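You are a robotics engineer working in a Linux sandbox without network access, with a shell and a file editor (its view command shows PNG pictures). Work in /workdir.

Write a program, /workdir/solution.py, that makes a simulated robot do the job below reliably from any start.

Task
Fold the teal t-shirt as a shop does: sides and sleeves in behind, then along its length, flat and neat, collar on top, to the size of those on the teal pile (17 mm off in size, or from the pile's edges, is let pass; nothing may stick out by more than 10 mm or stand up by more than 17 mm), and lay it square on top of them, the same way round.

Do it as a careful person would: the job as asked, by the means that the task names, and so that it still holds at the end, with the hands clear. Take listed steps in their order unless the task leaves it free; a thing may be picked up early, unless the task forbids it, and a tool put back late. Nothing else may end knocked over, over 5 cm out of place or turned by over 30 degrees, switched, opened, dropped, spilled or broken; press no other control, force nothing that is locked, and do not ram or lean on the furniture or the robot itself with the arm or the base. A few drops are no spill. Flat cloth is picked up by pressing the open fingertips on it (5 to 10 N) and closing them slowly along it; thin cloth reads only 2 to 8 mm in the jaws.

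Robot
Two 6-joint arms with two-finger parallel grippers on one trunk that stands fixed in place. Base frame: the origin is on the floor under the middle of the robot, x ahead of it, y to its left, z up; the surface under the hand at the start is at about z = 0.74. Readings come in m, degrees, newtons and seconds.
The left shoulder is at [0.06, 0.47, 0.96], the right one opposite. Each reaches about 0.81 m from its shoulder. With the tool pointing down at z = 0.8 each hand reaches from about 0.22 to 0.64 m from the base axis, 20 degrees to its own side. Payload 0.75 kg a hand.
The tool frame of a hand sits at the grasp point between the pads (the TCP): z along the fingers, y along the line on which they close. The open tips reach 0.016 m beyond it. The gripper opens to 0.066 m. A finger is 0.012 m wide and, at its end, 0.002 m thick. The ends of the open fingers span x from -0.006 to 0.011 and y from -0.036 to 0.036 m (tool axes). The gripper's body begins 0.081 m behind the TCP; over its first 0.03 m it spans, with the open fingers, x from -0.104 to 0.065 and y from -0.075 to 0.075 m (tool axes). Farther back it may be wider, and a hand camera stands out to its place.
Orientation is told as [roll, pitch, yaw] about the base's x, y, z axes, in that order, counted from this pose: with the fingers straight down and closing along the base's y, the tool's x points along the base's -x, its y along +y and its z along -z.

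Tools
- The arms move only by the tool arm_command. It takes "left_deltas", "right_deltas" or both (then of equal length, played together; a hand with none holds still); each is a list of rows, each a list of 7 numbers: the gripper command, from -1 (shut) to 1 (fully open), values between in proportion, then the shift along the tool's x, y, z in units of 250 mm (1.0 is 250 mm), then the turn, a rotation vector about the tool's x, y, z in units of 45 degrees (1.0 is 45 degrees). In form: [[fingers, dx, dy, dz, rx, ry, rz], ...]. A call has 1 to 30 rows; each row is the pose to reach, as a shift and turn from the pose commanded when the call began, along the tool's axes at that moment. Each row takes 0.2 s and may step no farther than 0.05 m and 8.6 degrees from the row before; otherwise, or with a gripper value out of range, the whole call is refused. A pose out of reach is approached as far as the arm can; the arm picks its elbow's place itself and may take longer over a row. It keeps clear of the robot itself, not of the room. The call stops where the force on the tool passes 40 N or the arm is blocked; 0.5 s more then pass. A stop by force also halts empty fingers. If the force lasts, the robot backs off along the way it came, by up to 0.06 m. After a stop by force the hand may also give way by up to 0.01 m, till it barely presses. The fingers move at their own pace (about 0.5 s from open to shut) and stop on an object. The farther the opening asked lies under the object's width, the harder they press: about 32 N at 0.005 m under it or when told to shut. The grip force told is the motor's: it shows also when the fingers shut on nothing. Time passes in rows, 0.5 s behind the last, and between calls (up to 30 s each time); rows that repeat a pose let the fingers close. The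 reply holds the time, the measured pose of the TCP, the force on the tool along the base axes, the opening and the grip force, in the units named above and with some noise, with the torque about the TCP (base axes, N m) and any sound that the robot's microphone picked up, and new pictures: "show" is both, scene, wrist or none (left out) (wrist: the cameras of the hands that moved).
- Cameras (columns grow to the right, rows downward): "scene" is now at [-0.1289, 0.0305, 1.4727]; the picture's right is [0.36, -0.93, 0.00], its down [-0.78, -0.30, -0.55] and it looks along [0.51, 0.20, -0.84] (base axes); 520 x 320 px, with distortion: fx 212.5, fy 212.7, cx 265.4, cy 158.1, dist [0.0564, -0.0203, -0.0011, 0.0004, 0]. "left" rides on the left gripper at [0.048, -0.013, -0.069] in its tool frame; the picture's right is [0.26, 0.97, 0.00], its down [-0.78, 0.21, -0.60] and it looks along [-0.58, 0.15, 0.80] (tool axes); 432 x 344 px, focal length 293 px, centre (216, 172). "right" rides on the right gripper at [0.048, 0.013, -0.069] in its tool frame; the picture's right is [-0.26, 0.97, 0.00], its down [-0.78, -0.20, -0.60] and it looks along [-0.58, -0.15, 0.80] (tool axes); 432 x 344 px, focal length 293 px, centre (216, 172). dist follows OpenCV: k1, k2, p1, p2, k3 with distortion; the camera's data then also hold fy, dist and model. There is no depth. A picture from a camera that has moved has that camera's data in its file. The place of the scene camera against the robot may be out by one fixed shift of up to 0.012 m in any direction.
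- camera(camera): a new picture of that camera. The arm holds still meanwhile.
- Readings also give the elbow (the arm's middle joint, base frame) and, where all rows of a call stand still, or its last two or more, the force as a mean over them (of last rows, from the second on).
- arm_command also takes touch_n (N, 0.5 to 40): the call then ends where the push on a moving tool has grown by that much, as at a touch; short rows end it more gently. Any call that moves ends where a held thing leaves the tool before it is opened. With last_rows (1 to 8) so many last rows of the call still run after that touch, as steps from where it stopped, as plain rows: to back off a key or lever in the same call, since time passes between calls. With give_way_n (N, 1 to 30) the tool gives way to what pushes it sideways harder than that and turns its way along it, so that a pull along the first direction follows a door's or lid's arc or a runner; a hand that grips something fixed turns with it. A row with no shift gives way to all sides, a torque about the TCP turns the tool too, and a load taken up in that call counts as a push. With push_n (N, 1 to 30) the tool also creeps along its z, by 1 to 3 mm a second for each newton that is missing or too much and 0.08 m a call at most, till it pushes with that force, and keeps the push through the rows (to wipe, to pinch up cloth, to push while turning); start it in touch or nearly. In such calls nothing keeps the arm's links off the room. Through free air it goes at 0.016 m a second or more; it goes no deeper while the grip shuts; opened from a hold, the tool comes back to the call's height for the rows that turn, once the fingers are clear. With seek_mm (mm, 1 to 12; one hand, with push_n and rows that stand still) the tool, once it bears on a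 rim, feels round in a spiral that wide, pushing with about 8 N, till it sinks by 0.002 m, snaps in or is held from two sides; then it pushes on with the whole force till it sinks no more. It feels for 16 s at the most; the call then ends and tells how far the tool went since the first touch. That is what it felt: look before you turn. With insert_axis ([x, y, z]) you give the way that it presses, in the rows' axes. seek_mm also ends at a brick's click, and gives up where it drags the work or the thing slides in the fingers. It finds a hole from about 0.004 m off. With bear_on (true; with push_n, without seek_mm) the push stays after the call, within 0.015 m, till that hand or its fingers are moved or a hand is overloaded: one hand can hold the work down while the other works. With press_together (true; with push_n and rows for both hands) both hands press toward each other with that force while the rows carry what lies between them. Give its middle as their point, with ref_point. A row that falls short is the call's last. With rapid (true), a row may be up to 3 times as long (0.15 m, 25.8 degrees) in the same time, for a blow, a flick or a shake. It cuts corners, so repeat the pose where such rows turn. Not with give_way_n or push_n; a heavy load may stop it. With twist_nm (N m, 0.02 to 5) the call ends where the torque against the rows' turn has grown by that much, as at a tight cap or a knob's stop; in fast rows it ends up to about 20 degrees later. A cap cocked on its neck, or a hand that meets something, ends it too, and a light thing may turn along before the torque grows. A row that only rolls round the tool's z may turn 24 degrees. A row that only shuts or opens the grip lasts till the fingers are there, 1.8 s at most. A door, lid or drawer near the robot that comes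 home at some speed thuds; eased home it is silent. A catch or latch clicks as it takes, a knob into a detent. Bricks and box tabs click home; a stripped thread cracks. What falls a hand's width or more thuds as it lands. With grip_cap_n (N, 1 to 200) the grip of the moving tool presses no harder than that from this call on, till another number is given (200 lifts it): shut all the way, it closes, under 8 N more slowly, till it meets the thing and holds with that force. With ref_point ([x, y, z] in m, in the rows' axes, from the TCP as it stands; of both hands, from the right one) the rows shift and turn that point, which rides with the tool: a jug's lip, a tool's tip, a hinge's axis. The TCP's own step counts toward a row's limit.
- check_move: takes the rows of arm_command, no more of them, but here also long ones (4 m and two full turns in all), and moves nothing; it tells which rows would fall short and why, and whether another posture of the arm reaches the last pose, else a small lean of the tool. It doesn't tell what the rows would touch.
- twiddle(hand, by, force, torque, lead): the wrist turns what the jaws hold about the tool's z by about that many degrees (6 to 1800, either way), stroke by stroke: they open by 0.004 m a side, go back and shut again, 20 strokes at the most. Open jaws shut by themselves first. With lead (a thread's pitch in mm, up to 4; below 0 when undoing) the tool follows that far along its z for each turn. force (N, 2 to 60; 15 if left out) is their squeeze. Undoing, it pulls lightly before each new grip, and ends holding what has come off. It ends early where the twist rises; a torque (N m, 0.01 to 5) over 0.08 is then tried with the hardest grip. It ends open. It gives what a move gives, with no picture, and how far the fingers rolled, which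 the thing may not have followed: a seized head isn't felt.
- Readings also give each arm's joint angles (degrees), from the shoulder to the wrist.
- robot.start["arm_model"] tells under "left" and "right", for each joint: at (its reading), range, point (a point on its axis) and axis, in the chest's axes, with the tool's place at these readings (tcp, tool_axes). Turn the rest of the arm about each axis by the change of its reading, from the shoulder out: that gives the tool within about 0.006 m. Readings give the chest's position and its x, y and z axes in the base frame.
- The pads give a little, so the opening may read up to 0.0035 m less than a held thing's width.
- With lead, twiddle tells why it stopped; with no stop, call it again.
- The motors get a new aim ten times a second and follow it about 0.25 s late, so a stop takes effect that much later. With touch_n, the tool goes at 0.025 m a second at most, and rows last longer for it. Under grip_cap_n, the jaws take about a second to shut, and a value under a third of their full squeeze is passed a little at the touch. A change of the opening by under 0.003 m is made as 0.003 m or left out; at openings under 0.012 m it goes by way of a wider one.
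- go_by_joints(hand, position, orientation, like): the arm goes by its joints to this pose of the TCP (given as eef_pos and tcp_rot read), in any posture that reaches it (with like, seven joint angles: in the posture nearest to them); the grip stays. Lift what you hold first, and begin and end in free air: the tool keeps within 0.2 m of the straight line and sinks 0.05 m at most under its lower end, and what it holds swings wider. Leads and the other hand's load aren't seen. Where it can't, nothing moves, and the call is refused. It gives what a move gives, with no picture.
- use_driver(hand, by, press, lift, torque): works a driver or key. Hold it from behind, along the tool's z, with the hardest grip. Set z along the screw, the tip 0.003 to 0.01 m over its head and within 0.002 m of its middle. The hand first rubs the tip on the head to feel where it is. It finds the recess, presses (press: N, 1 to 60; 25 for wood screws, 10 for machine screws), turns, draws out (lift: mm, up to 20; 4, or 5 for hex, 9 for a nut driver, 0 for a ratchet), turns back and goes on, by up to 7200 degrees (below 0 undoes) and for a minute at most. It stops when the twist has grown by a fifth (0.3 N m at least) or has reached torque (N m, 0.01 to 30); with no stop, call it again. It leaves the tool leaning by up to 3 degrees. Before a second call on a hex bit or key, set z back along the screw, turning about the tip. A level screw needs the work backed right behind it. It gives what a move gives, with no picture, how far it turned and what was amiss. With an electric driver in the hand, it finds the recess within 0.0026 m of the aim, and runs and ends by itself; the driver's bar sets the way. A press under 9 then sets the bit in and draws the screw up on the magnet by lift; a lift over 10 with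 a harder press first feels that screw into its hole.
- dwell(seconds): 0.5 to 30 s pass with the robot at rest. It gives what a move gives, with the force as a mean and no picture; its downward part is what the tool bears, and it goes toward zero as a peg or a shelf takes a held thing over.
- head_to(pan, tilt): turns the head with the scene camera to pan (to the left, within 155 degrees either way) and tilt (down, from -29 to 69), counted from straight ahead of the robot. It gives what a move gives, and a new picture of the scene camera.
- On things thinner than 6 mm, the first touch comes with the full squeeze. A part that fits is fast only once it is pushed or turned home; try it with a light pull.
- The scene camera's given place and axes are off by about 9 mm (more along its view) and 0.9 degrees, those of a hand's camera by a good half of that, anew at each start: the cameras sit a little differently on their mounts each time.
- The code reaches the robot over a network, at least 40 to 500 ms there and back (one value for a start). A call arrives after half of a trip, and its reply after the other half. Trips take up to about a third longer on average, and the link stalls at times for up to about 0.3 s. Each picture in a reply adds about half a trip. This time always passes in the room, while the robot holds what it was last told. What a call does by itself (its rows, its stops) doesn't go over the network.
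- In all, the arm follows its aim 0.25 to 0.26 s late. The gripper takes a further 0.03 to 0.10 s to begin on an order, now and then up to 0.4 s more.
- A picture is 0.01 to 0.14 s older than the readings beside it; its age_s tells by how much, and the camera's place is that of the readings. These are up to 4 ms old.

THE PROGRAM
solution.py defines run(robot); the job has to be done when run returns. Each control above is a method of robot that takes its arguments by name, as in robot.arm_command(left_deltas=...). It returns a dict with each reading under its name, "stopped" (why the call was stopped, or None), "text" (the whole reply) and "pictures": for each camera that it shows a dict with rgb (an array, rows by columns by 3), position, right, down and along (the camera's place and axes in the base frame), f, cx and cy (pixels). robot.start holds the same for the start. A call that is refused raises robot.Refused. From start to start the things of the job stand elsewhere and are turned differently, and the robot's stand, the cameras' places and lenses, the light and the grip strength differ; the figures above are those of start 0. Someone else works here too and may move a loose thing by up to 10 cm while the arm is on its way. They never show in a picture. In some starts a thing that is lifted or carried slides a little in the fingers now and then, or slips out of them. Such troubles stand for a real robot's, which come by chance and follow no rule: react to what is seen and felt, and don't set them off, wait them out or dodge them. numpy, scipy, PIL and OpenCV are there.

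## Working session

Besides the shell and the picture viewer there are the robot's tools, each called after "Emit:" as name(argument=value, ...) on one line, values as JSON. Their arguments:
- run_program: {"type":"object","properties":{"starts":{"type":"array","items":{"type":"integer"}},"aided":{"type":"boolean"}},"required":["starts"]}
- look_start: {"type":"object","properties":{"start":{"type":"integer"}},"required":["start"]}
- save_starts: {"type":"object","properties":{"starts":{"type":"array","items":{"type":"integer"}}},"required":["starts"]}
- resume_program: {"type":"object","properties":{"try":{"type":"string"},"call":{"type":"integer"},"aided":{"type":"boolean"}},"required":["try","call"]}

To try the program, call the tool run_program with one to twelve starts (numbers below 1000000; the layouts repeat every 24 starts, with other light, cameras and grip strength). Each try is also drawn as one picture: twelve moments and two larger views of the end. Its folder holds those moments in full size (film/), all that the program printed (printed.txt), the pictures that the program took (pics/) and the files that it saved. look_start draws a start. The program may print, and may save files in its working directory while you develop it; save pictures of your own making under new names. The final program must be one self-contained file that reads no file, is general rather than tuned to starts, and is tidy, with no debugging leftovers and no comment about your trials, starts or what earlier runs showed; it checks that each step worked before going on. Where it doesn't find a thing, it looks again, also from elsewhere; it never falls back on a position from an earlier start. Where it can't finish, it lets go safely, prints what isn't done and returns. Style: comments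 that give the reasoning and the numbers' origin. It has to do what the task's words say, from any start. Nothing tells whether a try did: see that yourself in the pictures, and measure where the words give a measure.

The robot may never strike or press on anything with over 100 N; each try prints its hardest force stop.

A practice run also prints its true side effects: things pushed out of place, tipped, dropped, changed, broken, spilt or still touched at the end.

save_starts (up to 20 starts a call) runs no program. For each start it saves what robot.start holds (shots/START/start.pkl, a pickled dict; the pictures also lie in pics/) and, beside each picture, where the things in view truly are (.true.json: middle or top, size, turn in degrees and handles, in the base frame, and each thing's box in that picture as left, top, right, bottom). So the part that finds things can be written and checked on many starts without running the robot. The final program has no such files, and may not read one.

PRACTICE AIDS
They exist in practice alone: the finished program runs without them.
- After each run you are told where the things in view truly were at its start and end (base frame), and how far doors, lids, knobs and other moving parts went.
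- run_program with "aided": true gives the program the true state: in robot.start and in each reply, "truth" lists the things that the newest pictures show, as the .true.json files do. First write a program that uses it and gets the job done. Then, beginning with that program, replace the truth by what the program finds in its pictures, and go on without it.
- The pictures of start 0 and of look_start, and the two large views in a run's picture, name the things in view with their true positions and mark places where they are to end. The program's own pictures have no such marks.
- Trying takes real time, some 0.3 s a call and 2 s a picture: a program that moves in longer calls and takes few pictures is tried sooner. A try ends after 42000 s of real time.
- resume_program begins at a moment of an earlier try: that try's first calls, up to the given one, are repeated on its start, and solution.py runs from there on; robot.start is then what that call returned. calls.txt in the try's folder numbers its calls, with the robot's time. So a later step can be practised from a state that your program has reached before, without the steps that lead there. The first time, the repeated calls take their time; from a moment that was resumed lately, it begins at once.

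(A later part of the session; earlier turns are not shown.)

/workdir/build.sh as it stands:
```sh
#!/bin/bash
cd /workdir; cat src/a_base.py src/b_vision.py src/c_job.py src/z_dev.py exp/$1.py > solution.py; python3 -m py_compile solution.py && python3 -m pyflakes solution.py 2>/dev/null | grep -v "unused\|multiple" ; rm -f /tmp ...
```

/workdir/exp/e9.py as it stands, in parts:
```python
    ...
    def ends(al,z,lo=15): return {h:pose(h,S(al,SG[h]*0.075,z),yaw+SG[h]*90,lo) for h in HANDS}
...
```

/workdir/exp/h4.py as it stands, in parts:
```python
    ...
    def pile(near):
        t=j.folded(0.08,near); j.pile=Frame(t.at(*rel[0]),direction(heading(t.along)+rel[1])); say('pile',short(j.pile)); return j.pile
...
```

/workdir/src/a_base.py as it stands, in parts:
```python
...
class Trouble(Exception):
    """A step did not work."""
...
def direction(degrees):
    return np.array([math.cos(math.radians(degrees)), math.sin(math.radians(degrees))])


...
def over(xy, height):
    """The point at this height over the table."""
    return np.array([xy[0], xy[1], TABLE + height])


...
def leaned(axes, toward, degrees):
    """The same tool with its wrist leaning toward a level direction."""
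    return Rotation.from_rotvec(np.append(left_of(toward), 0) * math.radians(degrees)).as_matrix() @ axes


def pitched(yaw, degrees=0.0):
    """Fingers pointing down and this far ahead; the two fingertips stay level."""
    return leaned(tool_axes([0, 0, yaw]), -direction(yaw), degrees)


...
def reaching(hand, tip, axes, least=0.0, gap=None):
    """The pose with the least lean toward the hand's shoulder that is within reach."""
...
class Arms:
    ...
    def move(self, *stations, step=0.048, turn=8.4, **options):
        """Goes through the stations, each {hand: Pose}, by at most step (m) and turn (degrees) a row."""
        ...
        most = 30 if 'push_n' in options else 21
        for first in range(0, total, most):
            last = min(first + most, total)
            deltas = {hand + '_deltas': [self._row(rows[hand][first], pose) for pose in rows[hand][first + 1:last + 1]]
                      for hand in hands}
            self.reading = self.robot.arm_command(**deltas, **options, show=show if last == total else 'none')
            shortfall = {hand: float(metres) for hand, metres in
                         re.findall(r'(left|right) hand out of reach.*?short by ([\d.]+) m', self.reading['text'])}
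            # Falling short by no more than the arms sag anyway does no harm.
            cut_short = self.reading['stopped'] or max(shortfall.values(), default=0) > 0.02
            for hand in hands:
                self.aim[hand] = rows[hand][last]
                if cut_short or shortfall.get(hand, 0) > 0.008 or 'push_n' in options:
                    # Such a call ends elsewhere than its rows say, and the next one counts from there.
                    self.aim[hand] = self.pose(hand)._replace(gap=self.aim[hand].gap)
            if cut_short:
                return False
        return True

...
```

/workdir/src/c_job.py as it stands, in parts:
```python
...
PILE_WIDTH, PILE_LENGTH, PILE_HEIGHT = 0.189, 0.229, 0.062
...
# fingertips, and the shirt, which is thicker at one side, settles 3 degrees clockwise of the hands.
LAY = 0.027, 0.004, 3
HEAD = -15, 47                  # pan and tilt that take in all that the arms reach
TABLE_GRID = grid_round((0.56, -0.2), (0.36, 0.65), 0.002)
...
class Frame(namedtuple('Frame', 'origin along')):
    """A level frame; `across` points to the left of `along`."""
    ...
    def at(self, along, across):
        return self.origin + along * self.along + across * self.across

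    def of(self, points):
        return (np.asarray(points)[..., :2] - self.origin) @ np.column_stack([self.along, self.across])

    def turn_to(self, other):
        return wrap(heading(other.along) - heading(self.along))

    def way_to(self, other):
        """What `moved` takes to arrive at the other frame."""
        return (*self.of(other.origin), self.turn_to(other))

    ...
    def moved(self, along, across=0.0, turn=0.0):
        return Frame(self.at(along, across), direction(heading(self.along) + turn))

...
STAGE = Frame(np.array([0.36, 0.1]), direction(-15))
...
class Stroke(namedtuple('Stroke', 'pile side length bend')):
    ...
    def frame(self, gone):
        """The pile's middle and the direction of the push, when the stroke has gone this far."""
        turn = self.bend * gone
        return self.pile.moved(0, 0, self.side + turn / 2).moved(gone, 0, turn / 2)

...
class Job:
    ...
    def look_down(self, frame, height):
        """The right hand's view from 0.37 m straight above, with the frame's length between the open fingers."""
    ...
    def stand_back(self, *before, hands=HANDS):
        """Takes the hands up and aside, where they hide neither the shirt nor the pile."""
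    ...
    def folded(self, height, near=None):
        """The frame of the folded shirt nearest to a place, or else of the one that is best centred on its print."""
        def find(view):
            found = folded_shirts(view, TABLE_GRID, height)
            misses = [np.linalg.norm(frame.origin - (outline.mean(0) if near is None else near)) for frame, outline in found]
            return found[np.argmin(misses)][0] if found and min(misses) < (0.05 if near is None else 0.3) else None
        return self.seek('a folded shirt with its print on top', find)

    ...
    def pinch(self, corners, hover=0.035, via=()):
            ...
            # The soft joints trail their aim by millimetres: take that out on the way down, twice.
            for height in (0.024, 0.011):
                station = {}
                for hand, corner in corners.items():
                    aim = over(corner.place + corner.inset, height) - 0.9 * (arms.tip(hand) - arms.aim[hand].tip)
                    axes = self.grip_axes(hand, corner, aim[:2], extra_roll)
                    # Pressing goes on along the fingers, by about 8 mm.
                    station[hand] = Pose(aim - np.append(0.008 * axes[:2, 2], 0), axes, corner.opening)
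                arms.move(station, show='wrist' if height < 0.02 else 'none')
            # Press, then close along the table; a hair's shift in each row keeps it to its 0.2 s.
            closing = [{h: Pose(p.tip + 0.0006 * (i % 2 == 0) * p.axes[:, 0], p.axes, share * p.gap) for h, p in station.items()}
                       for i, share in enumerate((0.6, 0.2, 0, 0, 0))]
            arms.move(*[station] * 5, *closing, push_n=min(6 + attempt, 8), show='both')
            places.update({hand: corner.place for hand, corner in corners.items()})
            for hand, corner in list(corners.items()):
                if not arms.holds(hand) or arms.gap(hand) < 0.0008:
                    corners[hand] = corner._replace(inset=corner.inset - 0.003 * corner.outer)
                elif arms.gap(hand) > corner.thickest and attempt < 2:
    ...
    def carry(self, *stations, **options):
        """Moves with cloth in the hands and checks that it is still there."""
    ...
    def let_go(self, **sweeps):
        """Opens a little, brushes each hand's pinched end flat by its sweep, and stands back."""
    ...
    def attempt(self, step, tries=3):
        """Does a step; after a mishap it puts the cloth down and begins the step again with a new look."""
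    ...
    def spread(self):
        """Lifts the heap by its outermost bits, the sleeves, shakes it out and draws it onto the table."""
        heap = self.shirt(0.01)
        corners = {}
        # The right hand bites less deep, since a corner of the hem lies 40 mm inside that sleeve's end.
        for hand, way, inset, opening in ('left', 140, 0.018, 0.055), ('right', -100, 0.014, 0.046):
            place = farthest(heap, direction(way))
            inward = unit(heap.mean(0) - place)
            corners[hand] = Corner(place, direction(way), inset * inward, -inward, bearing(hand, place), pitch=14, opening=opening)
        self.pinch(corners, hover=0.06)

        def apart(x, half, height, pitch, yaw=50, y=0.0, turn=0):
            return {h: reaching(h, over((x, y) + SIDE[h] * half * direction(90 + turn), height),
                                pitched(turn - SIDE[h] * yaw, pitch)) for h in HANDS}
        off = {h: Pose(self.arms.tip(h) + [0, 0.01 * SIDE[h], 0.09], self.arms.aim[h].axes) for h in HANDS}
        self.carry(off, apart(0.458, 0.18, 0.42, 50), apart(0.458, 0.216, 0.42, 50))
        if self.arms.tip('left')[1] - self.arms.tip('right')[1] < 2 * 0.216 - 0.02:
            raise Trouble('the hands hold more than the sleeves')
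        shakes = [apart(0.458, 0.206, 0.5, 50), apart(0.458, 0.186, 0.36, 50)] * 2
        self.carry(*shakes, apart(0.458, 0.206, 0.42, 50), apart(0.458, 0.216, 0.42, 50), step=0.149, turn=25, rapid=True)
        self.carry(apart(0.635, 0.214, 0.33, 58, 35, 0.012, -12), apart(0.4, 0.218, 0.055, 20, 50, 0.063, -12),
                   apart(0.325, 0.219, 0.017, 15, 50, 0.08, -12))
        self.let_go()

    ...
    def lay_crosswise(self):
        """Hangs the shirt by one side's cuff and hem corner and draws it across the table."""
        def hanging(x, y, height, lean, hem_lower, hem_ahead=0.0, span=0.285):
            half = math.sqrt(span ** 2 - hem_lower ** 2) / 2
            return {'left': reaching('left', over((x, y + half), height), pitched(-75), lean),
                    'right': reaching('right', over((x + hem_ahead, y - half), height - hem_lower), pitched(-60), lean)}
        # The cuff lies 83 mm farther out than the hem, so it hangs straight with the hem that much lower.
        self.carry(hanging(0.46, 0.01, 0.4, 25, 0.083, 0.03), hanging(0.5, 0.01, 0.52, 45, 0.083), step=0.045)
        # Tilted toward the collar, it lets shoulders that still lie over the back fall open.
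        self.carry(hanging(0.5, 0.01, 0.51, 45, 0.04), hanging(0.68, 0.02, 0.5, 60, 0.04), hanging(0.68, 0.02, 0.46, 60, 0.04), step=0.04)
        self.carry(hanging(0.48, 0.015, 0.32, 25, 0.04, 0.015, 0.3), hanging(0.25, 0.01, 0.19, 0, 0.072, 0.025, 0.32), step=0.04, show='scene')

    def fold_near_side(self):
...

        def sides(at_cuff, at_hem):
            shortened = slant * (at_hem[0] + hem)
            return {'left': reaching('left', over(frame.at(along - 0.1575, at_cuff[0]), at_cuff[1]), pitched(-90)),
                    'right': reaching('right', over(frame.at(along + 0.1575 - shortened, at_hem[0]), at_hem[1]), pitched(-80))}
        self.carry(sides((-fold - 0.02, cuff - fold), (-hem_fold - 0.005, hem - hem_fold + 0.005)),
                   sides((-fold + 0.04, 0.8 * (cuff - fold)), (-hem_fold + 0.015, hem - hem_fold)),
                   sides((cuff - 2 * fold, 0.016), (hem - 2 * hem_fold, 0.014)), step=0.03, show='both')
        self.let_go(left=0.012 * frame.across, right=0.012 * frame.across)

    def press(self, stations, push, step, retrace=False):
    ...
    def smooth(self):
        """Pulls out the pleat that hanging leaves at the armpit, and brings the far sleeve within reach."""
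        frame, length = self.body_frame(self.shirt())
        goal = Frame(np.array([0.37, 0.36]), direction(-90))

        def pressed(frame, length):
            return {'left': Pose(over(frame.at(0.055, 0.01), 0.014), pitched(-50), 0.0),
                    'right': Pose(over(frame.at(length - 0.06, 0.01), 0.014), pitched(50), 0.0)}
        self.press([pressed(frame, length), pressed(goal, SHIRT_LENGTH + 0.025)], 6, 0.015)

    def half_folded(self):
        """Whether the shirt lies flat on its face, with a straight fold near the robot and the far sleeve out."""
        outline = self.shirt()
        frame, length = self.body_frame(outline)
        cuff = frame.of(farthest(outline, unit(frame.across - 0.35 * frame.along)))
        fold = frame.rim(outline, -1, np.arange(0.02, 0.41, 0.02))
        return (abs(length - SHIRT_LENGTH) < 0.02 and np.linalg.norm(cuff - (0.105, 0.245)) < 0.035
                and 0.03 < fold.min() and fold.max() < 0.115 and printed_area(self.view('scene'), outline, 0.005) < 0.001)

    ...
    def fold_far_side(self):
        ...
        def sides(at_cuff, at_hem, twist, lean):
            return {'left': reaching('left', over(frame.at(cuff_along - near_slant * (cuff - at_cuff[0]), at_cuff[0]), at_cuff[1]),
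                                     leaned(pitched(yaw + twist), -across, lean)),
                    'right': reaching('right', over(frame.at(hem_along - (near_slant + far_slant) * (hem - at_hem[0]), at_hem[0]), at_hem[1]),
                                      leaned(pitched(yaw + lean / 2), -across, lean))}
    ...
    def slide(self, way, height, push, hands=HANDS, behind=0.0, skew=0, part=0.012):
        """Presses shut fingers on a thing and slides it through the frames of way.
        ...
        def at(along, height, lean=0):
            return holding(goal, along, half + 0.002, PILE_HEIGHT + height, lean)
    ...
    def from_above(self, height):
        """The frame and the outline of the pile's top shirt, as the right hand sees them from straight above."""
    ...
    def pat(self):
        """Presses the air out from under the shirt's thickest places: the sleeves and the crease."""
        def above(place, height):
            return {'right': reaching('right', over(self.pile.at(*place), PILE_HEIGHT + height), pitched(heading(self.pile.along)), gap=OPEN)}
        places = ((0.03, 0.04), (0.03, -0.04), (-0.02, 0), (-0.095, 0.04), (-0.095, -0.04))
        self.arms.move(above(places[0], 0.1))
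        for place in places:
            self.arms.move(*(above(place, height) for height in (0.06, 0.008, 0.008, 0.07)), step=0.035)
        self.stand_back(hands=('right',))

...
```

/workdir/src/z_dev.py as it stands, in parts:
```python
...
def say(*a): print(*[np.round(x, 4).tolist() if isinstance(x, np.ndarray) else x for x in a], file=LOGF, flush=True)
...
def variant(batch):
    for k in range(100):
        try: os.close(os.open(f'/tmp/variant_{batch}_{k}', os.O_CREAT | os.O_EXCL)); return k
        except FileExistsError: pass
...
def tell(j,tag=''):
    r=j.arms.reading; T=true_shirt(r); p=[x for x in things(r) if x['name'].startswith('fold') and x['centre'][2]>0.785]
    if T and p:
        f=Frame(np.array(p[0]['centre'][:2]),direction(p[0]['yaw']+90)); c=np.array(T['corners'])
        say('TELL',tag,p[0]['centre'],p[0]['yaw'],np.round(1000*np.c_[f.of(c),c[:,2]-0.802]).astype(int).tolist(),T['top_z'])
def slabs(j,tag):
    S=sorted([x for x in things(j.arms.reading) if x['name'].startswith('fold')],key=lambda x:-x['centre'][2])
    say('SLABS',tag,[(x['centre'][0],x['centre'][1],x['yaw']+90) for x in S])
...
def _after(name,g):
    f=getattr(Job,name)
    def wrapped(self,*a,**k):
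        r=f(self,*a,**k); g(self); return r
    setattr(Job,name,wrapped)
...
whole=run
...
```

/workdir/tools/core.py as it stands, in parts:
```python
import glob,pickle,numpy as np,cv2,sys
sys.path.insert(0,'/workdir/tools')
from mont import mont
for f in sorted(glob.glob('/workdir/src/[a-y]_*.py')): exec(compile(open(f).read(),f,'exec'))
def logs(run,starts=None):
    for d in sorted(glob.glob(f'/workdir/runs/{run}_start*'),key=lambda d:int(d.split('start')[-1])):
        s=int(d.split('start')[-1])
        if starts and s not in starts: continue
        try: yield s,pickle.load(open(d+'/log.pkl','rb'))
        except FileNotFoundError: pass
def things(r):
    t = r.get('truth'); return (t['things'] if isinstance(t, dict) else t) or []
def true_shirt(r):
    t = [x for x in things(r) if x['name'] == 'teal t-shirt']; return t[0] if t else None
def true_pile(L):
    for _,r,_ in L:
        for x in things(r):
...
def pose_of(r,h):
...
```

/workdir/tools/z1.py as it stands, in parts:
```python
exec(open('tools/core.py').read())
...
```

View /tmp/a.png

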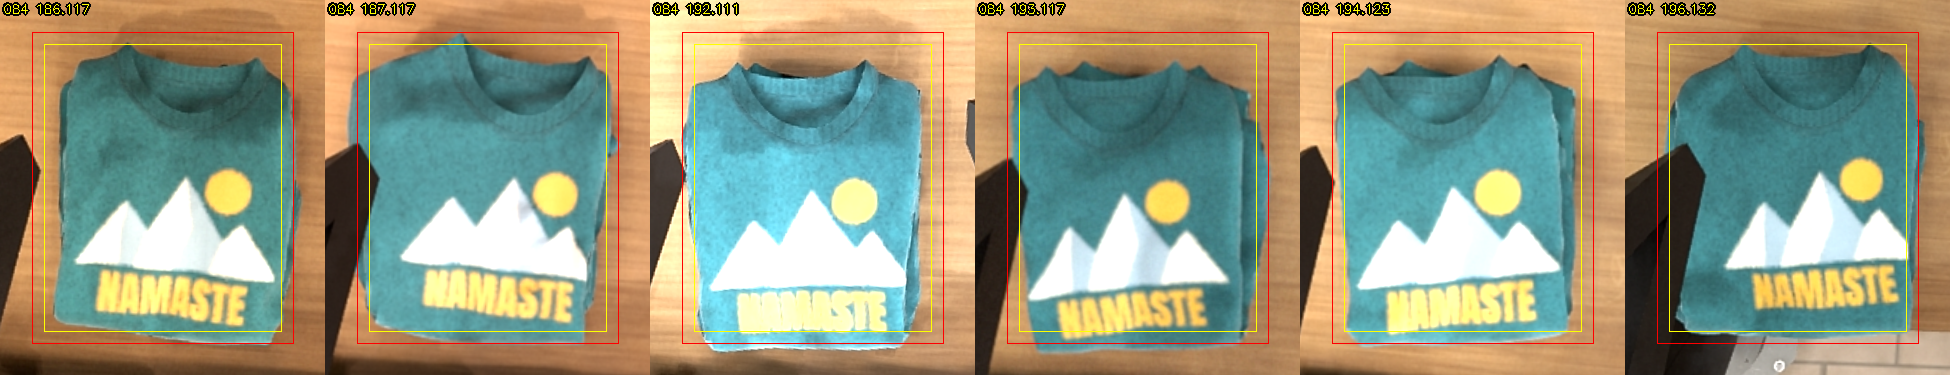

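```bash
cd /workdir && python3 - <<'E'
import re
def sub(path,a,b):
    s=open(path).read(); assert s.count(a)==1,(a,s.count(a)); open(path,'w').write(s.replace(a,b))
A='src/a_base.py'; C='src/c_job.py'
sub(A,'''            # Falling short by no more than the arms sag anyway does no harm.
            cut_short = self.reading['stopped'] or max(shortfall.values(), default=0) > 0.02
''','''            # Falling short by no more than the arms sag anyway does no harm, but at the robot's body a call ends.
            cut_short = (self.reading['stopped'] or "robot's body" in self.reading['text']
                         or max(shortfall.values(), default=0) > 0.02)
''')
sub(C,'''                arms.move(station, show='wrist' if height < 0.02 else 'none')
''','''                if not arms.move(station):
                    raise Trouble('a corner cannot be reached')
''')
sub(C,'''        self.carry(apart(0.635, 0.214, 0.33, 58, 35, 0.012, -12), apart(0.4, 0.218, 0.055, 20, 50, 0.063, -12),
                   apart(0.325, 0.219, 0.017, 15, 50, 0.08, -12))
''','''        # Aslant, so that the right cuff ends within reach of the left hand and the hem within that of the right one.
        self.carry(apart(0.66, 0.214, 0.33, 58, 35, 0.0, -15), apart(0.432, 0.218, 0.055, 20, 50, 0.06, -15),
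                   apart(0.359, 0.219, 0.017, 15, 50, 0.079, -15))
''')
sub(C,'''        self.carry(hanging(0.5, 0.01, 0.51, 45, 0.04), hanging(0.68, 0.02, 0.5, 60, 0.04), hanging(0.68, 0.02, 0.46, 60, 0.04), step=0.04)
        self.carry(hanging(0.48, 0.015, 0.32, 25, 0.04, 0.015, 0.3), hanging(0.25, 0.01, 0.19, 0, 0.072, 0.025, 0.32), step=0.04, show='scene')
''','''        self.carry(hanging(0.5, 0.01, 0.51, 45, 0.04), hanging(0.71, 0.02, 0.49, 70, 0.04), hanging(0.715, 0.02, 0.46, 70, 0.04), step=0.04)
        self.carry(hanging(0.52, 0.015, 0.32, 25, 0.045, 0.025, 0.3), hanging(0.29, 0.01, 0.19, 0, 0.072, 0.025, 0.32), step=0.04, show='scene')
''')
sub(C,'''        def sides(at_cuff, at_hem):
            shortened = slant * (at_hem[0] + hem)
            return {'left': reaching('left', over(frame.at(along - 0.1575, at_cuff[0]), at_cuff[1]), pitched(-90)),
                    'right': reaching('right', over(frame.at(along + 0.1575 - shortened, at_hem[0]), at_hem[1]), pitched(-80))}
        self.carry(sides((-fold - 0.02, cuff - fold), (-hem_fold - 0.005, hem - hem_fold + 0.005)),
                   sides((-fold + 0.04, 0.8 * (cuff - fold)), (-hem_fold + 0.015, hem - hem_fold)),
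                   sides((cuff - 2 * fold, 0.016), (hem - 2 * hem_fold, 0.014)), step=0.03, show='both')
        self.let_go(left=0.012 * frame.across, right=0.012 * frame.across)
''','''        def sides(at_cuff, at_hem, lean=0):
            shortened = slant * (at_hem[0] + hem)
            hem_at = np.maximum(frame.at(along + 0.1575 - shortened, at_hem[0]), (NEAREST, -np.inf))
            return {'left': reaching('left', over(frame.at(along - 0.1575, at_cuff[0]), at_cuff[1]), pitched(-90)),
                    'right': reaching('right', over(hem_at, at_hem[1]), leaned(pitched(-80), frame.across, lean))}
        # The hem is first drawn out nearly flat: any slack in it would fold twice.
        self.carry(sides((-fold - 0.03, cuff - fold - 0.003), (-hem + 0.015, 0.04)),
                   sides((-fold - 0.015, cuff - fold), (-hem_fold - 0.005, hem - hem_fold + 0.012)),
                   sides((-fold + 0.04, 0.8 * (cuff - fold)), (-hem_fold + 0.025, hem - hem_fold), 7),
                   sides((cuff - 2 * fold, 0.016), (hem - 2 * hem_fold, 0.016), 16), step=0.03, show='both')
        self.let_go(left=0.012 * frame.across, right=0.018 * frame.across)
''')
sub(C,'''HEAD = -15, 47 ''','''NEAREST = 0.222                 # low, upright fingers meet the robot's body at x = 0.21
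HEAD = -15, 47 ''')
sub(C,'''goal = Frame(np.array([0.37, 0.36]), direction(-90))''','''goal = Frame(np.array([0.388, 0.36]), direction(-92))''')
sub(C,'''leaned(pitched(yaw + twist), -across, lean)),''','''leaned(pitched(yaw + twist), -across, min(lean, 12))),''')
sub(C,'''LAY = 0.027, 0.004, 3''','''LAY = 0.033, 0.003, 1.5''')
sub(C,'''places = ((0.03, 0.04), (0.03, -0.04), (-0.02, 0), (-0.095, 0.04), (-0.095, -0.04))''',
 '''places = [(along, side * across) for along, across in ((0.075, 0.04), (0.025, -0.04), (-0.035, 0.04), (-0.092, -0.04)) for side in (1, -1)]''')
sub(C,'''and 0.03 < fold.min() and fold.max() < 0.115 and''','''and 0.03 < fold.min() and 0.055 < fold[-8:].mean() and fold.max() < 0.115 and''')
E
cat > exp/p7.py <<'E'
def _peek(f,h):
    def g(j): j.look_down(f,h); j.stand_back()
    return g
_after('stage',_peek(STAGE,0.02))
def lay_on_pile(self):
    seen = self.pile.way_to(self.from_above(PILE_HEIGHT)[0])
    def look(tag):
        f,o = self.from_above(PILE_HEIGHT + 0.013); g=self.pile.moved(*seen); o=g.of(o); mid=(o.min(0)+o.max(0))/2
        say('LOOK',tag,np.round(1000*mid),np.round(1000*np.ptp(o,axis=0)),np.round(np.array(g.way_to(f))*(1000,1000,1))); tell(self,tag); slabs(self,tag); return mid,g.turn_to(f)
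    self.attempt(self.turn_onto_pile, 2)
    self.pat()
    mid,turn=look('pat')
    v=variant('p7'); push=(2,4)[v%2]
    way=-mid*(1+0.008/np.linalg.norm(mid)); say('SLIDE',push,np.round(1000*way),-turn)
    self.slide([self.pile,self.pile.moved(*way,-turn)],PILE_HEIGHT+0.04,push,part=0.006)
    look('slid')
    self.laid = self.folded(PILE_HEIGHT + 0.026, self.pile.origin).way_to(self.pile)
Job.lay_on_pile=lay_on_pile
def job(robot):
    say('variant 0'); whole(robot)
E
./build.sh p7; cat tools/dry8.py | head -60; python3 tools/dry8.py
```

```text
import sys; sys.path.insert(0,'tools')
src=open('tools/dry.py').read()
exec(src[:src.index('def go(')].replace("len(sys.argv)>2","False").replace("exec(re.match(r'P=.*'","(lambda *a:0)(re.match(r''").replace("open(f'exp/{sys.argv[1]}.py').read()","''"))
(nf,nh),(w,wh)=NEAR_FOLD,STRIP
HALF=[(0,0.05),(0.03,0.16),(0.095,0.245),(0.17,0.2),(0.15,0.1625),(0.44,0.1625),(0.44,-nh+0.01),(0.02,-nf+0.01),(0,-0.05)]
STR=[(0,0.05),(0.02,w/2),(0.22,w/2),(0.43,wh/2),(0.43,-wh/2),(0.22,-w/2),(0.02,-w/2),(0,-0.05)]
PKG=[(0,0.05),(0.02,w/2+0.008),(0.225,w/2+0.008),(0.225,-w/2-0.008),(0.02,-w/2-0.008),(0,-0.05)]
M=Mock(); M.v=True
for home in (Frame(np.array([0.35,-0.5]),direction(20)),Frame(np.array([0.58,-0.6]),direction(-33)),Frame(np.array([0.58,-0.63]),direction(33)),Frame(np.array([0.33,-0.6]),direction(33)),Frame(np.array([0.33,-0.4]),direction(-33)),Frame(np.array([0.475,-0.495]),direction(-30))):
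    j=Job(M); j.pile=j.home=home; j.stand_back(); j.corner_close_up=lambda h,c:c.place
    out=[None]; pile=[home]; j.shirt=lambda *a:out[0]; j.folded=lambda *a:pile[0]
    j.arms.move({'left': reaching('left', over((0.31, 0.03), 0.24), pitched(-66), 25,0.003),'right': reaching('right', over((0.56, -0.14), 0.18), pitched(0), 25,0.003)}); j.lay_crosswise(); j.stand_back()
    out[0]=poly(Frame(np.array([0.4,0.17]),direction(-88)),HALF); j.smooth()
    out[0]=poly(Frame(np.array([0.365,0.35]),direction(-90)),HALF); j.fold_far_side()
    out[0]=poly(Frame(np.array([0.365,0.345]),direction(-90)),STR)
    carry=j.carry
    def c2(*a,**k): carry(*a,**k); out[0]=poly(Frame(np.array([0.365,0.1]),direction(-90)),PKG)
    j.carry=c2; j.fold_length(); j.carry=carry
    def slide(way,h,*a,**k):
        if h<0.05: out[0]=poly(Frame(STAGE.at(-0.112,0),STAGE.along),PKG)
        else: pile[0]=way[-1] if len(a)>1 else BENCH
        return Job.slide(j,way,h,*a,**k)
    def true_up():
        s=Stroke(j.pile,-90,0.06,0); print(np.round(j.pile.origin,2),s.possible(0),end=' '); j.push(s)
    j.true_up=true_up
    j.slide=slide; j.stage(); j.fetch_pile(); print(); j.look_down(BENCH.moved(0,0,-90),0.062); j.stand_back(); j.turn_onto_pile(); j.pat()
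    def fp(near):
        fr=inspect.currentframe().f_back; j.pile=fr.f_locals["stroke"].end()
    j.find_pile=fp; j.return_pile()
    M.v=False
for t,w in M.worst.items(): print(f'{t:50s}',{k:round(float(v),3) for k,v in w.items()})
[ 0.36 -0.42] True [ 0.36 -0.34] True [ 0.37 -0.26] True [ 0.38 -0.18] True [ 0.38 -0.19] True 
[ 0.54 -0.53] True [ 0.51 -0.46] True [ 0.47 -0.39] True [ 0.44 -0.31] True [ 0.4  -0.24] True [ 0.37 -0.18] True [ 0.38 -0.19] True 
[ 0.55 -0.56] True [ 0.51 -0.48] True [ 0.48 -0.41] True [ 0.44 -0.34] True [ 0.41 -0.27] True [ 0.38 -0.19] True [ 0.38 -0.19] True 
[ 0.34 -0.52] False [ 0.35 -0.44] False [ 0.36 -0.36] True [ 0.36 -0.28] True [ 0.37 -0.2 ] True [ 0.38 -0.19] True 
[ 0.35 -0.32] True [ 0.36 -0.24] True [ 0.38 -0.18] True [ 0.38 -0.19] True 
[ 0.45 -0.42] True [ 0.43 -0.34] True [ 0.4  -0.27] True [ 0.38 -0.19] True [ 0.38 -0.19] True 
stand_back                                         {'slack': 0.031, 'j7': 125.287, 'bend': 60.745, 'gap': 0.177, 'near': 0.241, 'low': 0.214}
                                                   {'slack': 0.034, 'j7': 33.425, 'bend': 50.764, 'gap': 0.132, 'near': 0.249, 'low': 0.222}
lay_crosswise.carry                                {'slack': 0.002, 'j7': 111.805, 'bend': 28.088, 'gap': 0.121, 'near': 0.381, 'low': 0.19}
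smooth.press                                       {'slack': 0.017, 'j7': 23.807, 'bend': 39.033, 'gap': 0.152, 'near': 0.258, 'low': 0.086}
smooth.press.stand_back                            {'slack': 0.02, 'j7': 23.807, 'bend': 43.847, 'gap': 0.177, 'near': 0.241, 'low': 0.116}
fold_far_side.pinch                                {'slack': 0.002, 'j7': 124.29, 'bend': 62.986, 'gap': 0.197, 'near': 0.26, 'low': 0.081}
fold_far_side.carry                                {'slack': 0.004, 'j7': 161.5, 'bend': 22.69, 'gap': 0.159, 'near': 0.284, 'low': 0.082}
fold_far_side.let_go.stand_back                    {'slack': 0.031, 'j7': 164.246, 'bend': 22.623, 'gap': 0.162, 'near': 0.211, 'low': 0.083}
fold_length.pinch                                  {'slack': 0.011, 'j7': 56.145, 'bend': 44.577, 'gap': 0.021, 'near': 0.246, 'low': 0.047}
fold_length.c2.carry                               {'slack': 0.005, 'j7': 66.723, 'bend': 22.671, 'gap': 0.012, 'near': 0.463, 'low': 0.068}
fold_length.let_go.stand_back                      {'slack': 0.005, 'j7': 69.246, 'bend': 19.885, 'gap': 0.01, 'near': 0.241, 'low': 0.069}
stage.slide.slide.press                            {'slack': 0.017, 'j7': 111.267, 'bend': 17.318, 'gap': 0.01, 'near': 0.248, 'low': 0.078}
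stage.slide.slide.press.stand_back                 {'slack': 0.02, 'j7': 77.749, 'bend': 22.737, 'gap': 0.052, 'near': 0.241, 'low': 0.111}
fetch_pile.slide.slide.press                       {'slack': 0.004, 'j7': 98.757, 'bend': 23.769, 'gap': 0.021, 'near': 0.245, 'low': 0.116}
fetch_pile.slide.slide.press.stand_back            {'slack': 0.004, 'j7': 75.938, 'bend': 30.703, 'gap': 0.044, 'near': 0.241, 'low': 0.16}
fetch_pile.true_up.push.press                      {'slack': 0.004, 'j7': 172.899, 'bend': 26.23, 'gap': 0.319, 'near': 0.213, 'low': 0.054}
fetch_pile.true_up.push.press.stand_back           {'slack': 0.005, 'j7': 172.768, 'bend': 29.914, 'gap': 0.319, 'near': 0.213, 'low': 0.069}
look_down                                          {'slack': 0.041, 'j7': 132.368, 'bend': 67.392, 'gap': 0.48, 'near': 0.246, 'low': 0.352}
turn_onto_pile.pinch                               {'slack': 0.009, 'j7': 152.121, 'bend': 58.216, 'gap': 0.06, 'near': 0.253, 'low': 0.08}
turn_onto_pile.carry                               {'slack': 0.005, 'j7': 156.775, 'bend': 21.122, 'gap': 0.049, 'near': 0.315, 'low': 0.114}
turn_onto_pile.let_go.stand_back                   {'slack': 0.016, 'j7': 159.13, 'bend': 21.172, 'gap': 0.049, 'near': 0.239, 'low': 0.149}
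pat                                                {'slack': 0.028, 'j7': 55.128, 'bend': 44.038, 'gap': 0.474, 'near': 0.262, 'low': 0.142}
pat.stand_back                                     {'slack': 0.04, 'j7': 51.797, 'bend': 60.718, 'gap': 0.501, 'near': 0.241, 'low': 0.228}
return_pile.push.press                             {'slack': 0.004, 'j7': 176.537, 'bend': 1.823, 'gap': 0.331, 'near': 0.237, 'low': 0.054}
return_pile.push.press.stand_back                  {'slack': 0.005, 'j7': 163.584, 'bend': 3.76, 'gap': 0.331, 'near': 0.237, 'low': 0.062}
```

Emit:
run_program(starts=[200,201,202,203,204,205,206,207,208,209,210,211], aided=true)

```text
start 200: the program ran to its end; ended at 447 s after 147 calls; force stops 0; side effects: none; picture: runs/086_start200/film.png
truly, at the start (base frame, m): teal t-shirt middle [0.381, -0.036, 0.768], its own corners (two of the hem, then the upper outer ends) [[0.33, 0.005, 0.742], [0.321, -0.086, 0.742], [0.338, -0.123, 0.741], [0.373, 0.057, 0.741]], the middle of its top edge [0.464, -0.095, 0.742], 20% lying open
truly, at the end (base frame, m): teal t-shirt middle [0.288, -0.501, 0.816], its own corners (two of the hem, then the upper outer ends) [[0.372, -0.457, 0.805], [0.365, -0.557, 0.804], [0.287, -0.466, 0.826], [0.326, -0.532, 0.812]], the middle of its top edge [0.397, -0.535, 0.804], 27% lying open; folded teal t-shirt middle [0.298, -0.505, 0.792], turned -98.0 degrees; folded teal t-shirt middle [0.304, -0.516, 0.771], turned -95.0 degrees; folded teal t-shirt middle [0.309, -0.512, 0.75], turned -96.0 degrees
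Stopped, since the pile is not back in its place. Not done: putting the pile back.
The pile may not be in its place: the pile is not back in its place.

start 201: the program ran to its end; ended at 429 s after 124 calls; force stops 0; side effects: none; picture: runs/086_start201/film.png
truly, at the start (base frame, m): teal t-shirt middle [0.358, -0.017, 0.768], its own corners (two of the hem, then the upper outer ends) [[0.307, 0.025, 0.742], [0.298, -0.067, 0.742], [0.315, -0.104, 0.741], [0.351, 0.076, 0.741]], the middle of its top edge [0.441, -0.076, 0.742], 21% lying open
truly, at the end (base frame, m): teal t-shirt middle [0.542, -0.588, 0.815], its own corners (two of the hem, then the upper outer ends) [[0.666, -0.602, 0.807], [0.585, -0.663, 0.812], [0.618, -0.565, 0.821], [0.534, -0.648, 0.815]], the middle of its top edge [0.631, -0.639, 0.804], 26% lying open; folded teal t-shirt middle [0.548, -0.591, 0.792], turned -118.0 degrees
Done: the shirt lies folded on the pile.

start 202: the program ran to its end; ended at 330 s after 110 calls; force stops 0; side effects: none; picture: runs/086_start202/film.png
truly, at the start (base frame, m): teal t-shirt middle [0.392, 0.057, 0.768], its own corners (two of the hem, then the upper outer ends) [[0.333, 0.086, 0.742], [0.345, -0.005, 0.742], [0.37, -0.037, 0.741], [0.364, 0.146, 0.741]], the middle of its top edge [0.486, 0.019, 0.742], 20% lying open; folded teal t-shirt middle [0.401, -0.422, 0.792], turned -119.0 degrees; folded teal t-shirt middle [0.398, -0.426, 0.771], turned -118.0 degrees; folded teal t-shirt middle [0.406, -0.424, 0.75], turned -121.0 degrees
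truly, at the end (base frame, m): teal t-shirt middle [0.37, -0.412, 0.815], its own corners (two of the hem, then the upper outer ends) [[0.483, -0.43, 0.809], [0.424, -0.501, 0.809], [0.426, -0.402, 0.818], [0.353, -0.457, 0.811]], the middle of its top edge [0.47, -0.452, 0.811], 27% lying open; folded teal t-shirt middle [0.376, -0.416, 0.792], turned -119.0 degrees; folded teal t-shirt middle [0.374, -0.421, 0.771], turned -117.0 degrees; folded teal t-shirt middle [0.381, -0.419, 0.75], turned -119.0 degrees
Done: the shirt lies folded on the pile.

start 203: the program ran to its end; ended at 352 s after 109 calls; force stops 0; side effects: none; picture: runs/086_start203/film.png
truly, at the start (base frame, m): teal t-shirt middle [0.446, 0.076, 0.768], its own corners (two of the hem, then the upper outer ends) [[0.381, 0.069, 0.742], [0.44, -0.001, 0.742], [0.478, -0.015, 0.741], [0.375, 0.136, 0.741]], the middle of its top edge [0.546, 0.094, 0.742], 20% lying open; folded teal t-shirt middle [0.354, -0.384, 0.792], turned -82.0 degrees; folded teal t-shirt middle [0.36, -0.385, 0.771], turned -81.0 degrees; folded teal t-shirt middle [0.365, -0.379, 0.75], turned -84.0 degrees
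truly, at the end (base frame, m): teal t-shirt middle [0.354, -0.398, 0.814], its own corners (two of the hem, then the upper outer ends) [[0.458, -0.322, 0.806], [0.442, -0.48, 0.806], [0.398, -0.35, 0.825], [0.403, -0.452, 0.819]], the middle of its top edge [0.463, -0.412, 0.804], 29% lying open; folded teal t-shirt middle [0.358, -0.399, 0.792], turned -90.0 degrees; folded teal t-shirt middle [0.365, -0.405, 0.771], turned -89.0 degrees; folded teal t-shirt middle [0.368, -0.4, 0.75], turned -90.0 degrees
Done: the shirt lies folded on the pile.

start 204: the program ran to its end; ended at 368 s after 110 calls; force stops 0; side effects: none; picture: runs/086_start204/film.png
truly, at the start (base frame, m): teal t-shirt middle [0.519, 0.007, 0.768], its own corners (two of the hem, then the upper outer ends) [[0.463, 0.041, 0.742], [0.469, -0.051, 0.742], [0.491, -0.085, 0.741], [0.497, 0.098, 0.741]], the middle of its top edge [0.611, -0.037, 0.742], 20% lying open
truly, at the end (base frame, m): teal t-shirt middle [0.473, -0.461, 0.814], its own corners (two of the hem, then the upper outer ends) [[0.585, -0.391, 0.799], [0.525, -0.549, 0.82], [0.534, -0.42, 0.82], [0.501, -0.514, 0.824]], the middle of its top edge [0.582, -0.468, 0.804], 27% lying open; folded teal t-shirt middle [0.478, -0.475, 0.792], turned -100.0 degrees; folded teal t-shirt middle [0.48, -0.487, 0.771], turned -98.0 degrees; folded teal t-shirt middle [0.483, -0.48, 0.75], turned -100.0 degrees
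Done: the shirt lies folded on the pile.

start 205: the program ran to its end; ended at 327 s after 111 calls; force stops 0; side effects: none; picture: runs/086_start205/film.png
truly, at the start (base frame, m): teal t-shirt middle [0.447, 0.078, 0.768], its own corners (two of the hem, then the upper outer ends) [[0.382, 0.09, 0.742], [0.419, 0.006, 0.742], [0.452, -0.018, 0.741], [0.395, 0.156, 0.741]], the middle of its top edge [0.548, 0.068, 0.742], 21% lying open; folded teal t-shirt middle [0.417, -0.444, 0.792], turned -116.0 degrees; folded teal t-shirt middle [0.416, -0.448, 0.771], turned -115.0 degrees
truly, at the end (base frame, m): teal t-shirt middle [0.431, -0.448, 0.813], its own corners (two of the hem, then the upper outer ends) [[0.554, -0.438, 0.805], [0.478, -0.564, 0.806], [0.503, -0.423, 0.823], [0.427, -0.49, 0.808]], the middle of its top edge [0.526, -0.508, 0.804], 29% lying open; folded teal t-shirt middle [0.429, -0.454, 0.792], turned -118.0 degrees; folded teal t-shirt middle [0.427, -0.457, 0.771], turned -117.0 degrees; folded teal t-shirt middle [0.434, -0.454, 0.75], turned -119.0 degrees
Done: the shirt lies folded on the pile.

start 206: the program ran to its end; ended at 401 s after 131 calls; force stops 0; side effects: none; picture: runs/086_start206/film.png
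truly, at the start (base frame, m): teal t-shirt middle [0.485, 0.049, 0.768], its own corners (two of the hem, then the upper outer ends) [[0.42, 0.058, 0.742], [0.46, -0.024, 0.742], [0.493, -0.047, 0.741], [0.43, 0.125, 0.741]], the middle of its top edge [0.586, 0.041, 0.742], 20% lying open
truly, at the end (base frame, m): teal t-shirt middle [0.452, -0.498, 0.816], its own corners (two of the hem, then the upper outer ends) [[0.538, -0.505, 0.807], [0.516, -0.578, 0.81], [0.497, -0.481, 0.822], [0.448, -0.555, 0.814]], the middle of its top edge [0.562, -0.533, 0.806], 27% lying open; folded teal t-shirt middle [0.468, -0.503, 0.792], turned -115.0 degrees; folded teal t-shirt middle [0.468, -0.511, 0.771], turned -115.0 degrees; folded teal t-shirt middle [0.474, -0.508, 0.75], turned -117.0 degrees
Done: the shirt lies folded on the pile.

start 207: the program ran to its end; ended at 322 s after 113 calls; force stops 0; side effects: none; picture: runs/086_start207/film.png
truly, at the start (base frame, m): teal t-shirt middle [0.474, -0.141, 0.768], its own corners (two of the hem, then the upper outer ends) [[0.409, -0.13, 0.742], [0.448, -0.214, 0.742], [0.481, -0.237, 0.741], [0.42, -0.064, 0.741]], the middle of its top edge [0.575, -0.15, 0.742], 21% lying open
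truly, at the end (base frame, m): teal t-shirt middle [0.415, 0.132, 0.746], its own corners (two of the hem, then the upper outer ends) [[0.528, -0.087, 0.742], [0.359, -0.085, 0.749], [0.409, 0.246, 0.746], [0.577, 0.189, 0.741]], the middle of its top edge [0.398, 0.329, 0.742], 72% lying open
Stopped, since the shirt does not come to lie flat. Not done: folding the first side in, folding the second side in, folding the shirt along its length, turning the folded shirt, fetching the pile, laying the shirt square on the pile.

start 208: the program ran to its end; ended at 350 s after 116 calls; force stops 0; side effects: none; picture: runs/086_start208/film.png
truly, at the start (base frame, m): teal t-shirt middle [0.433, -0.032, 0.768], its own corners (two of the hem, then the upper outer ends) [[0.368, -0.02, 0.742], [0.405, -0.104, 0.742], [0.438, -0.128, 0.741], [0.381, 0.046, 0.741]], the middle of its top edge [0.534, -0.042, 0.742], 20% lying open
truly, at the end (base frame, m): teal t-shirt middle [0.479, -0.551, 0.814], its own corners (two of the hem, then the upper outer ends) [[0.573, -0.568, 0.81], [0.513, -0.656, 0.808], [0.541, -0.532, 0.818], [0.467, -0.612, 0.812]], the middle of its top edge [0.583, -0.606, 0.803], 28% lying open; folded teal t-shirt middle [0.482, -0.556, 0.792], turned -123.0 degrees; folded teal t-shirt middle [0.479, -0.561, 0.771], turned -122.0 degrees; folded teal t-shirt middle [0.485, -0.56, 0.75], turned -124.0 degrees
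Done: the shirt lies folded on the pile.

start 209: the program ran to its end; ended at 355 s after 119 calls; force stops 0; side effects: none; picture: runs/086_start209/film.png
truly, at the start (base frame, m): teal t-shirt middle [0.455, -0.091, 0.768], its own corners (two of the hem, then the upper outer ends) [[0.392, -0.074, 0.742], [0.422, -0.161, 0.742], [0.452, -0.187, 0.741], [0.41, -0.009, 0.741]], the middle of its top edge [0.555, -0.11, 0.742], 20% lying open
truly, at the end (base frame, m): teal t-shirt middle [0.486, -0.571, 0.815], its own corners (two of the hem, then the upper outer ends) [[0.581, -0.497, 0.806], [0.575, -0.618, 0.804], [0.512, -0.524, 0.827], [0.528, -0.617, 0.815]], the middle of its top edge [0.593, -0.548, 0.804], 28% lying open; folded teal t-shirt middle [0.49, -0.571, 0.792], turned -85.0 degrees; folded teal t-shirt middle [0.498, -0.57, 0.771], turned -83.0 degrees; folded teal t-shirt middle [0.503, -0.565, 0.75], turned -83.0 degrees
Done: the shirt lies folded on the pile.

start 210: the program ran to its end; ended at 395 s after 110 calls; force stops 0; side effects: none; picture: runs/086_start210/film.png
truly, at the start (base frame, m): teal t-shirt middle [0.395, -0.105, 0.768], its own corners (two of the hem, then the upper outer ends) [[0.33, -0.096, 0.742], [0.37, -0.178, 0.742], [0.404, -0.201, 0.741], [0.34, -0.029, 0.741]], the middle of its top edge [0.496, -0.112, 0.742], 21% lying open
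truly, at the end (base frame, m): teal t-shirt middle [0.404, -0.541, 0.811], its own corners (two of the hem, then the upper outer ends) [[0.503, -0.453, 0.771], [0.496, -0.645, 0.802], [0.475, -0.499, 0.813], [0.401, -0.574, 0.807]], the middle of its top edge [0.511, -0.55, 0.807], 31% lying open; folded teal t-shirt middle [0.41, -0.539, 0.792], turned -98.0 degrees; folded teal t-shirt middle [0.414, -0.549, 0.771], turned -96.0 degrees; folded teal t-shirt middle [0.419, -0.544, 0.75], turned -97.0 degrees
Done: the shirt lies folded on the pile.

start 211: the program ran to its end; ended at 365 s after 105 calls; force stops 0; side effects: none; picture: runs/086_start211/film.png
truly, at the start (base frame, m): teal t-shirt middle [0.407, 0.089, 0.768], its own corners (two of the hem, then the upper outer ends) [[0.342, 0.094, 0.742], [0.388, 0.014, 0.742], [0.423, -0.006, 0.741], [0.348, 0.161, 0.741]], the middle of its top edge [0.509, 0.089, 0.742], 20% lying open; folded teal t-shirt middle [0.428, -0.391, 0.792], turned -73.0 degrees; folded teal t-shirt middle [0.434, -0.396, 0.771], turned -72.0 degrees; folded teal t-shirt middle [0.438, -0.386, 0.75], turned -74.0 degrees
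truly, at the end (base frame, m): teal t-shirt middle [0.435, -0.405, 0.814], its own corners (two of the hem, then the upper outer ends) [[0.517, -0.343, 0.81], [0.532, -0.435, 0.806], [0.462, -0.328, 0.818], [0.487, -0.448, 0.814]], the middle of its top edge [0.539, -0.362, 0.804], 28% lying open; folded teal t-shirt middle [0.445, -0.403, 0.792], turned -72.0 degrees; folded teal t-shirt middle [0.452, -0.411, 0.771], turned -70.0 degrees; folded teal t-shirt middle [0.455, -0.403, 0.75], turned -71.0 degrees
Done: the shirt lies folded on the pile.
```

```bash
cd /workdir; for s in 200 201 202 203 204 205 206 207 208 209 210 211; do echo "== $s"; grep -E "MISHAP|LOOK|SLIDE|half_folded|robot's body|TROUBLE" runs/086_start$s/log.txt | cut -c1-200; done; python3 tools/z1.py 086 | cut -c1-330
```

```text
== 200
  > half_folded -> False
  > half_folded -> False
  > half_folded -> True
LOOK pat [-0.0, 0.0] [238.0, 195.0] [6.0, -20.0, -4.0]
SLIDE 2 [6.0, -5.0] 4.177833332299969
LOOK slid [0.0, -0.0] [237.0, 195.0] [6.0, -21.0, -5.0]
MISHAP return_pile the pile is not back in its place
MISHAP return_pile the pile is not back in its place
== 201
  > half_folded -> True
LOOK pat [-5.0, -5.0] [228.0, 187.0] [2.0, 1.0, -3.0]
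SLIDE 4 [11.0, 10.0] 2.662245561824392
LOOK slid [-2.0, -2.0] [226.0, 183.0] [7.0, 1.0, -2.0]
== 202
  > half_folded -> True
LOOK pat [-4.0, 1.0] [222.0, 189.0] [5.0, 6.0, 1.0]
SLIDE 4 [12.0, -4.0] -0.5860798936399476
LOOK slid [-3.0, 1.0] [221.0, 189.0] [8.0, 2.0, -1.0]
== 203
  > half_folded -> True
LOOK pat [-0.0, -2.0] [239.0, 213.0] [12.0, -3.0, -6.0]
SLIDE 4 [0.0, 10.0] 5.655420486391904
LOOK slid [-1.0, -1.0] [237.0, 213.0] [12.0, -4.0, -6.0]
== 204
  > half_folded -> True
LOOK pat [-4.0, 11.0] [227.0, 203.0] [7.0, 20.0, 6.0]
SLIDE 2 [6.0, -19.0] -6.2342427385518135
LOOK slid [-3.0, 10.0] [227.0, 200.0] [11.0, 13.0, 2.0]
== 205
  > half_folded -> True
LOOK pat [6.0, -1.0] [234.0, 204.0] [19.0, -5.0, -4.0]
SLIDE 2 [-14.0, 3.0] 3.725250168131538
LOOK slid [5.0, -1.0] [232.0, 203.0] [16.0, -2.0, -2.0]
== 206
  > half_folded -> True
LOOK pat [-12.0, -3.0] [236.0, 179.0] [9.0, -1.0, 6.0]
SLIDE 4 [20.0, 5.0] -6.3086482154631085
LOOK slid [-9.0, -3.0] [234.0, 180.0] [15.0, -7.0, 3.0]
== 207
  > half_folded -> False
  > half_folded -> False
MISHAP pinch the cloth does not come into the fingers
  > half_folded -> False
  > half_folded -> False
  > half_folded -> False
MISHAP fold_first_side the shirt does not come to lie flat
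== 208
  > half_folded -> True
LOOK pat [-1.0, 2.0] [230.0, 191.0] [12.0, 4.0, 5.0]
SLIDE 2 [5.0, -10.0] -4.603356370753744
LOOK slid [-0.0, 1.0] [230.0, 191.0] [13.0, -0.0, 3.0]
== 209
  > half_folded -> True
LOOK pat [2.0, -2.0] [227.0, 201.0] [11.0, 2.0, 2.0]
SLIDE 2 [-8.0, 7.0] -2.1683736879197113
LOOK slid [1.0, -1.0] [224.0, 203.0] [11.0, 4.0, 3.0]
== 210
  > half_folded -> True
LOOK pat [-4.0, -5.0] [221.0, 226.0] [2.0, -9.0, 3.0]
SLIDE 4 [9.0, 10.0] -2.7076430559191635
LOOK slid [-3.0, -4.0] [220.0, 228.0] [4.0, -8.0, 4.0]
== 211
  > half_folded -> True
LOOK pat [0.0, -9.0] [249.0, 204.0] [12.0, 2.0, -1.0]
SLIDE 2 [-1.0, 17.0] 0.9298102512979654
LOOK slid [-1.0, -6.0] [247.0, 210.0] [12.0, 8.0, 0.0]
086 200 lay_cr far[ 540 -181] d[ 230  -33 -104] tipR[ 315 -148  109] | fold_n far[ 539 -190] d[199 -35 -10] tipR[ 343 -158   11] | fold_n far[ 539 -191] d[189 -32 -19] tipR | smooth far[ 538 -103] d[182  -6 -19] tipR | lay_cr far[ 536 -126] d[ 223   22 -107] tipR[ 313 -142  111] | fold_n far[ 539 -125] d[193  20 -12] tipR[ 344 -
086 201 lay_cr far[ 534 -162] d[ 225  -11 -105] tipR[ 317 -146  113] | fold_n far[ 539 -168] d[203 -14 -14] tipR[ 344 -152   14] | fold_n far[ 539 -168] d[189 -12 -21] tipR | smooth far[ 533 -105] d[176 -16 -21] tipR
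086 202 lay_cr far[ 544 -196] d[ 230  -47 -104] tipR[ 318 -149  108] | fold_n far[ 549 -201] d[192 -44  -9] tipR[ 360 -161   10] | fold_n far[ 549 -201] d[182 -40 -17] tipR | smooth far[ 534 -105] d[184 -24 -17] tipR
086 203 lay_cr far[ 536 -174] d[ 221  -20 -101] tipR[ 318 -147  109] | fold_n far[ 541 -180] d[199 -22 -11] tipR[ 348 -153   11] | fold_n far[ 540 -181] d[185 -25 -19] tipR | smooth far[ 533 -103] d[175 -14 -19] tipR
086 204 lay_cr far[ 534 -160] d[ 213    0 -111] tipR[ 318 -149  111] | fold_n far[ 529 -166] d[192  -2 -13] tipR[ 337 -152   13] | fold_n far[ 527 -168] d[181 -10 -13] tipR | smooth far[ 538 -100] d[167 -12 -14] tipR
086 205 lay_cr far[ 528 -163] d[218 -10 -99] tipR[ 316 -147  110] | fold_n far[ 534 -168] d[200 -16 -11] tipR[ 340 -149   12] | fold_n far[ 530 -169] d[185 -28 -22] tipR | smooth far[532 -99] d[175 -16 -21] tipR
086 206 lay_cr far[ 540 -172] d[ 234  -14 -101] tipR[ 316 -149  109] | fold_n far[ 545 -178] d[202 -22 -15] tipR[ 354 -154   11] | fold_n far[ 545 -178] d[186 -12 -20] tipR | smooth far[528 -98] d[182  -2 -19] tipR
086 207 lay_cr far[ 538 -159] d[ 236  -10 -106] tipR[ 317 -144  113] | fold_n far[ 537 -164] d[212 -17 -14] tipR[ 338 -150   12] | fold_n far[ 535 -165] d[179 -13 -17] tipR | smooth far[ 535 -110] d[157 -52 -13] tipR | lay_cr far[ 533 -159] d[ 215   -5 -110] tipR[ 316 -146  106] | fold_n far[ 520 -165] d[177  -8 -14] tipR[ 341 -
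086 208 lay_cr far[ 538 -158] d[231   1 -98] tipR[ 317 -148  111] | fold_n far[ 543 -161] d[209  -3 -15] tipR[ 345 -151   14] | fold_n far[ 543 -161] d[198   2 -21] tipR | smooth far[ 536 -104] d[176 -13 -20] tipR
086 209 lay_cr far[ 534 -177] d[ 225  -20 -102] tipR[ 315 -148  107] | fold_n far[ 538 -184] d[205 -28  -9] tipR[ 343 -150   13] | fold_n far[ 537 -185] d[178 -21 -15] tipR | smooth far[ 537 -102] d[170 -10 -14] tipR
086 210 lay_cr far[ 534 -158] d[227   4 -96] tipR[ 316 -148  108] | fold_n far[ 538 -163] d[209  -4 -12] tipR[ 343 -152   11] | fold_n far[ 531 -165] d[180 -17 -22] tipR | smooth far[ 532 -104] d[148 -35 -16] tipR
086 211 lay_cr far[ 537 -166] d[ 226   -5 -104] tipR[ 317 -145  115] | fold_n far[ 541 -170] d[201 -12 -13] tipR[ 345 -148   11] | fold_n far[ 537 -171] d[190 -21 -23] tipR | smooth far[540 -98] d[179  -7 -21] tipR
```

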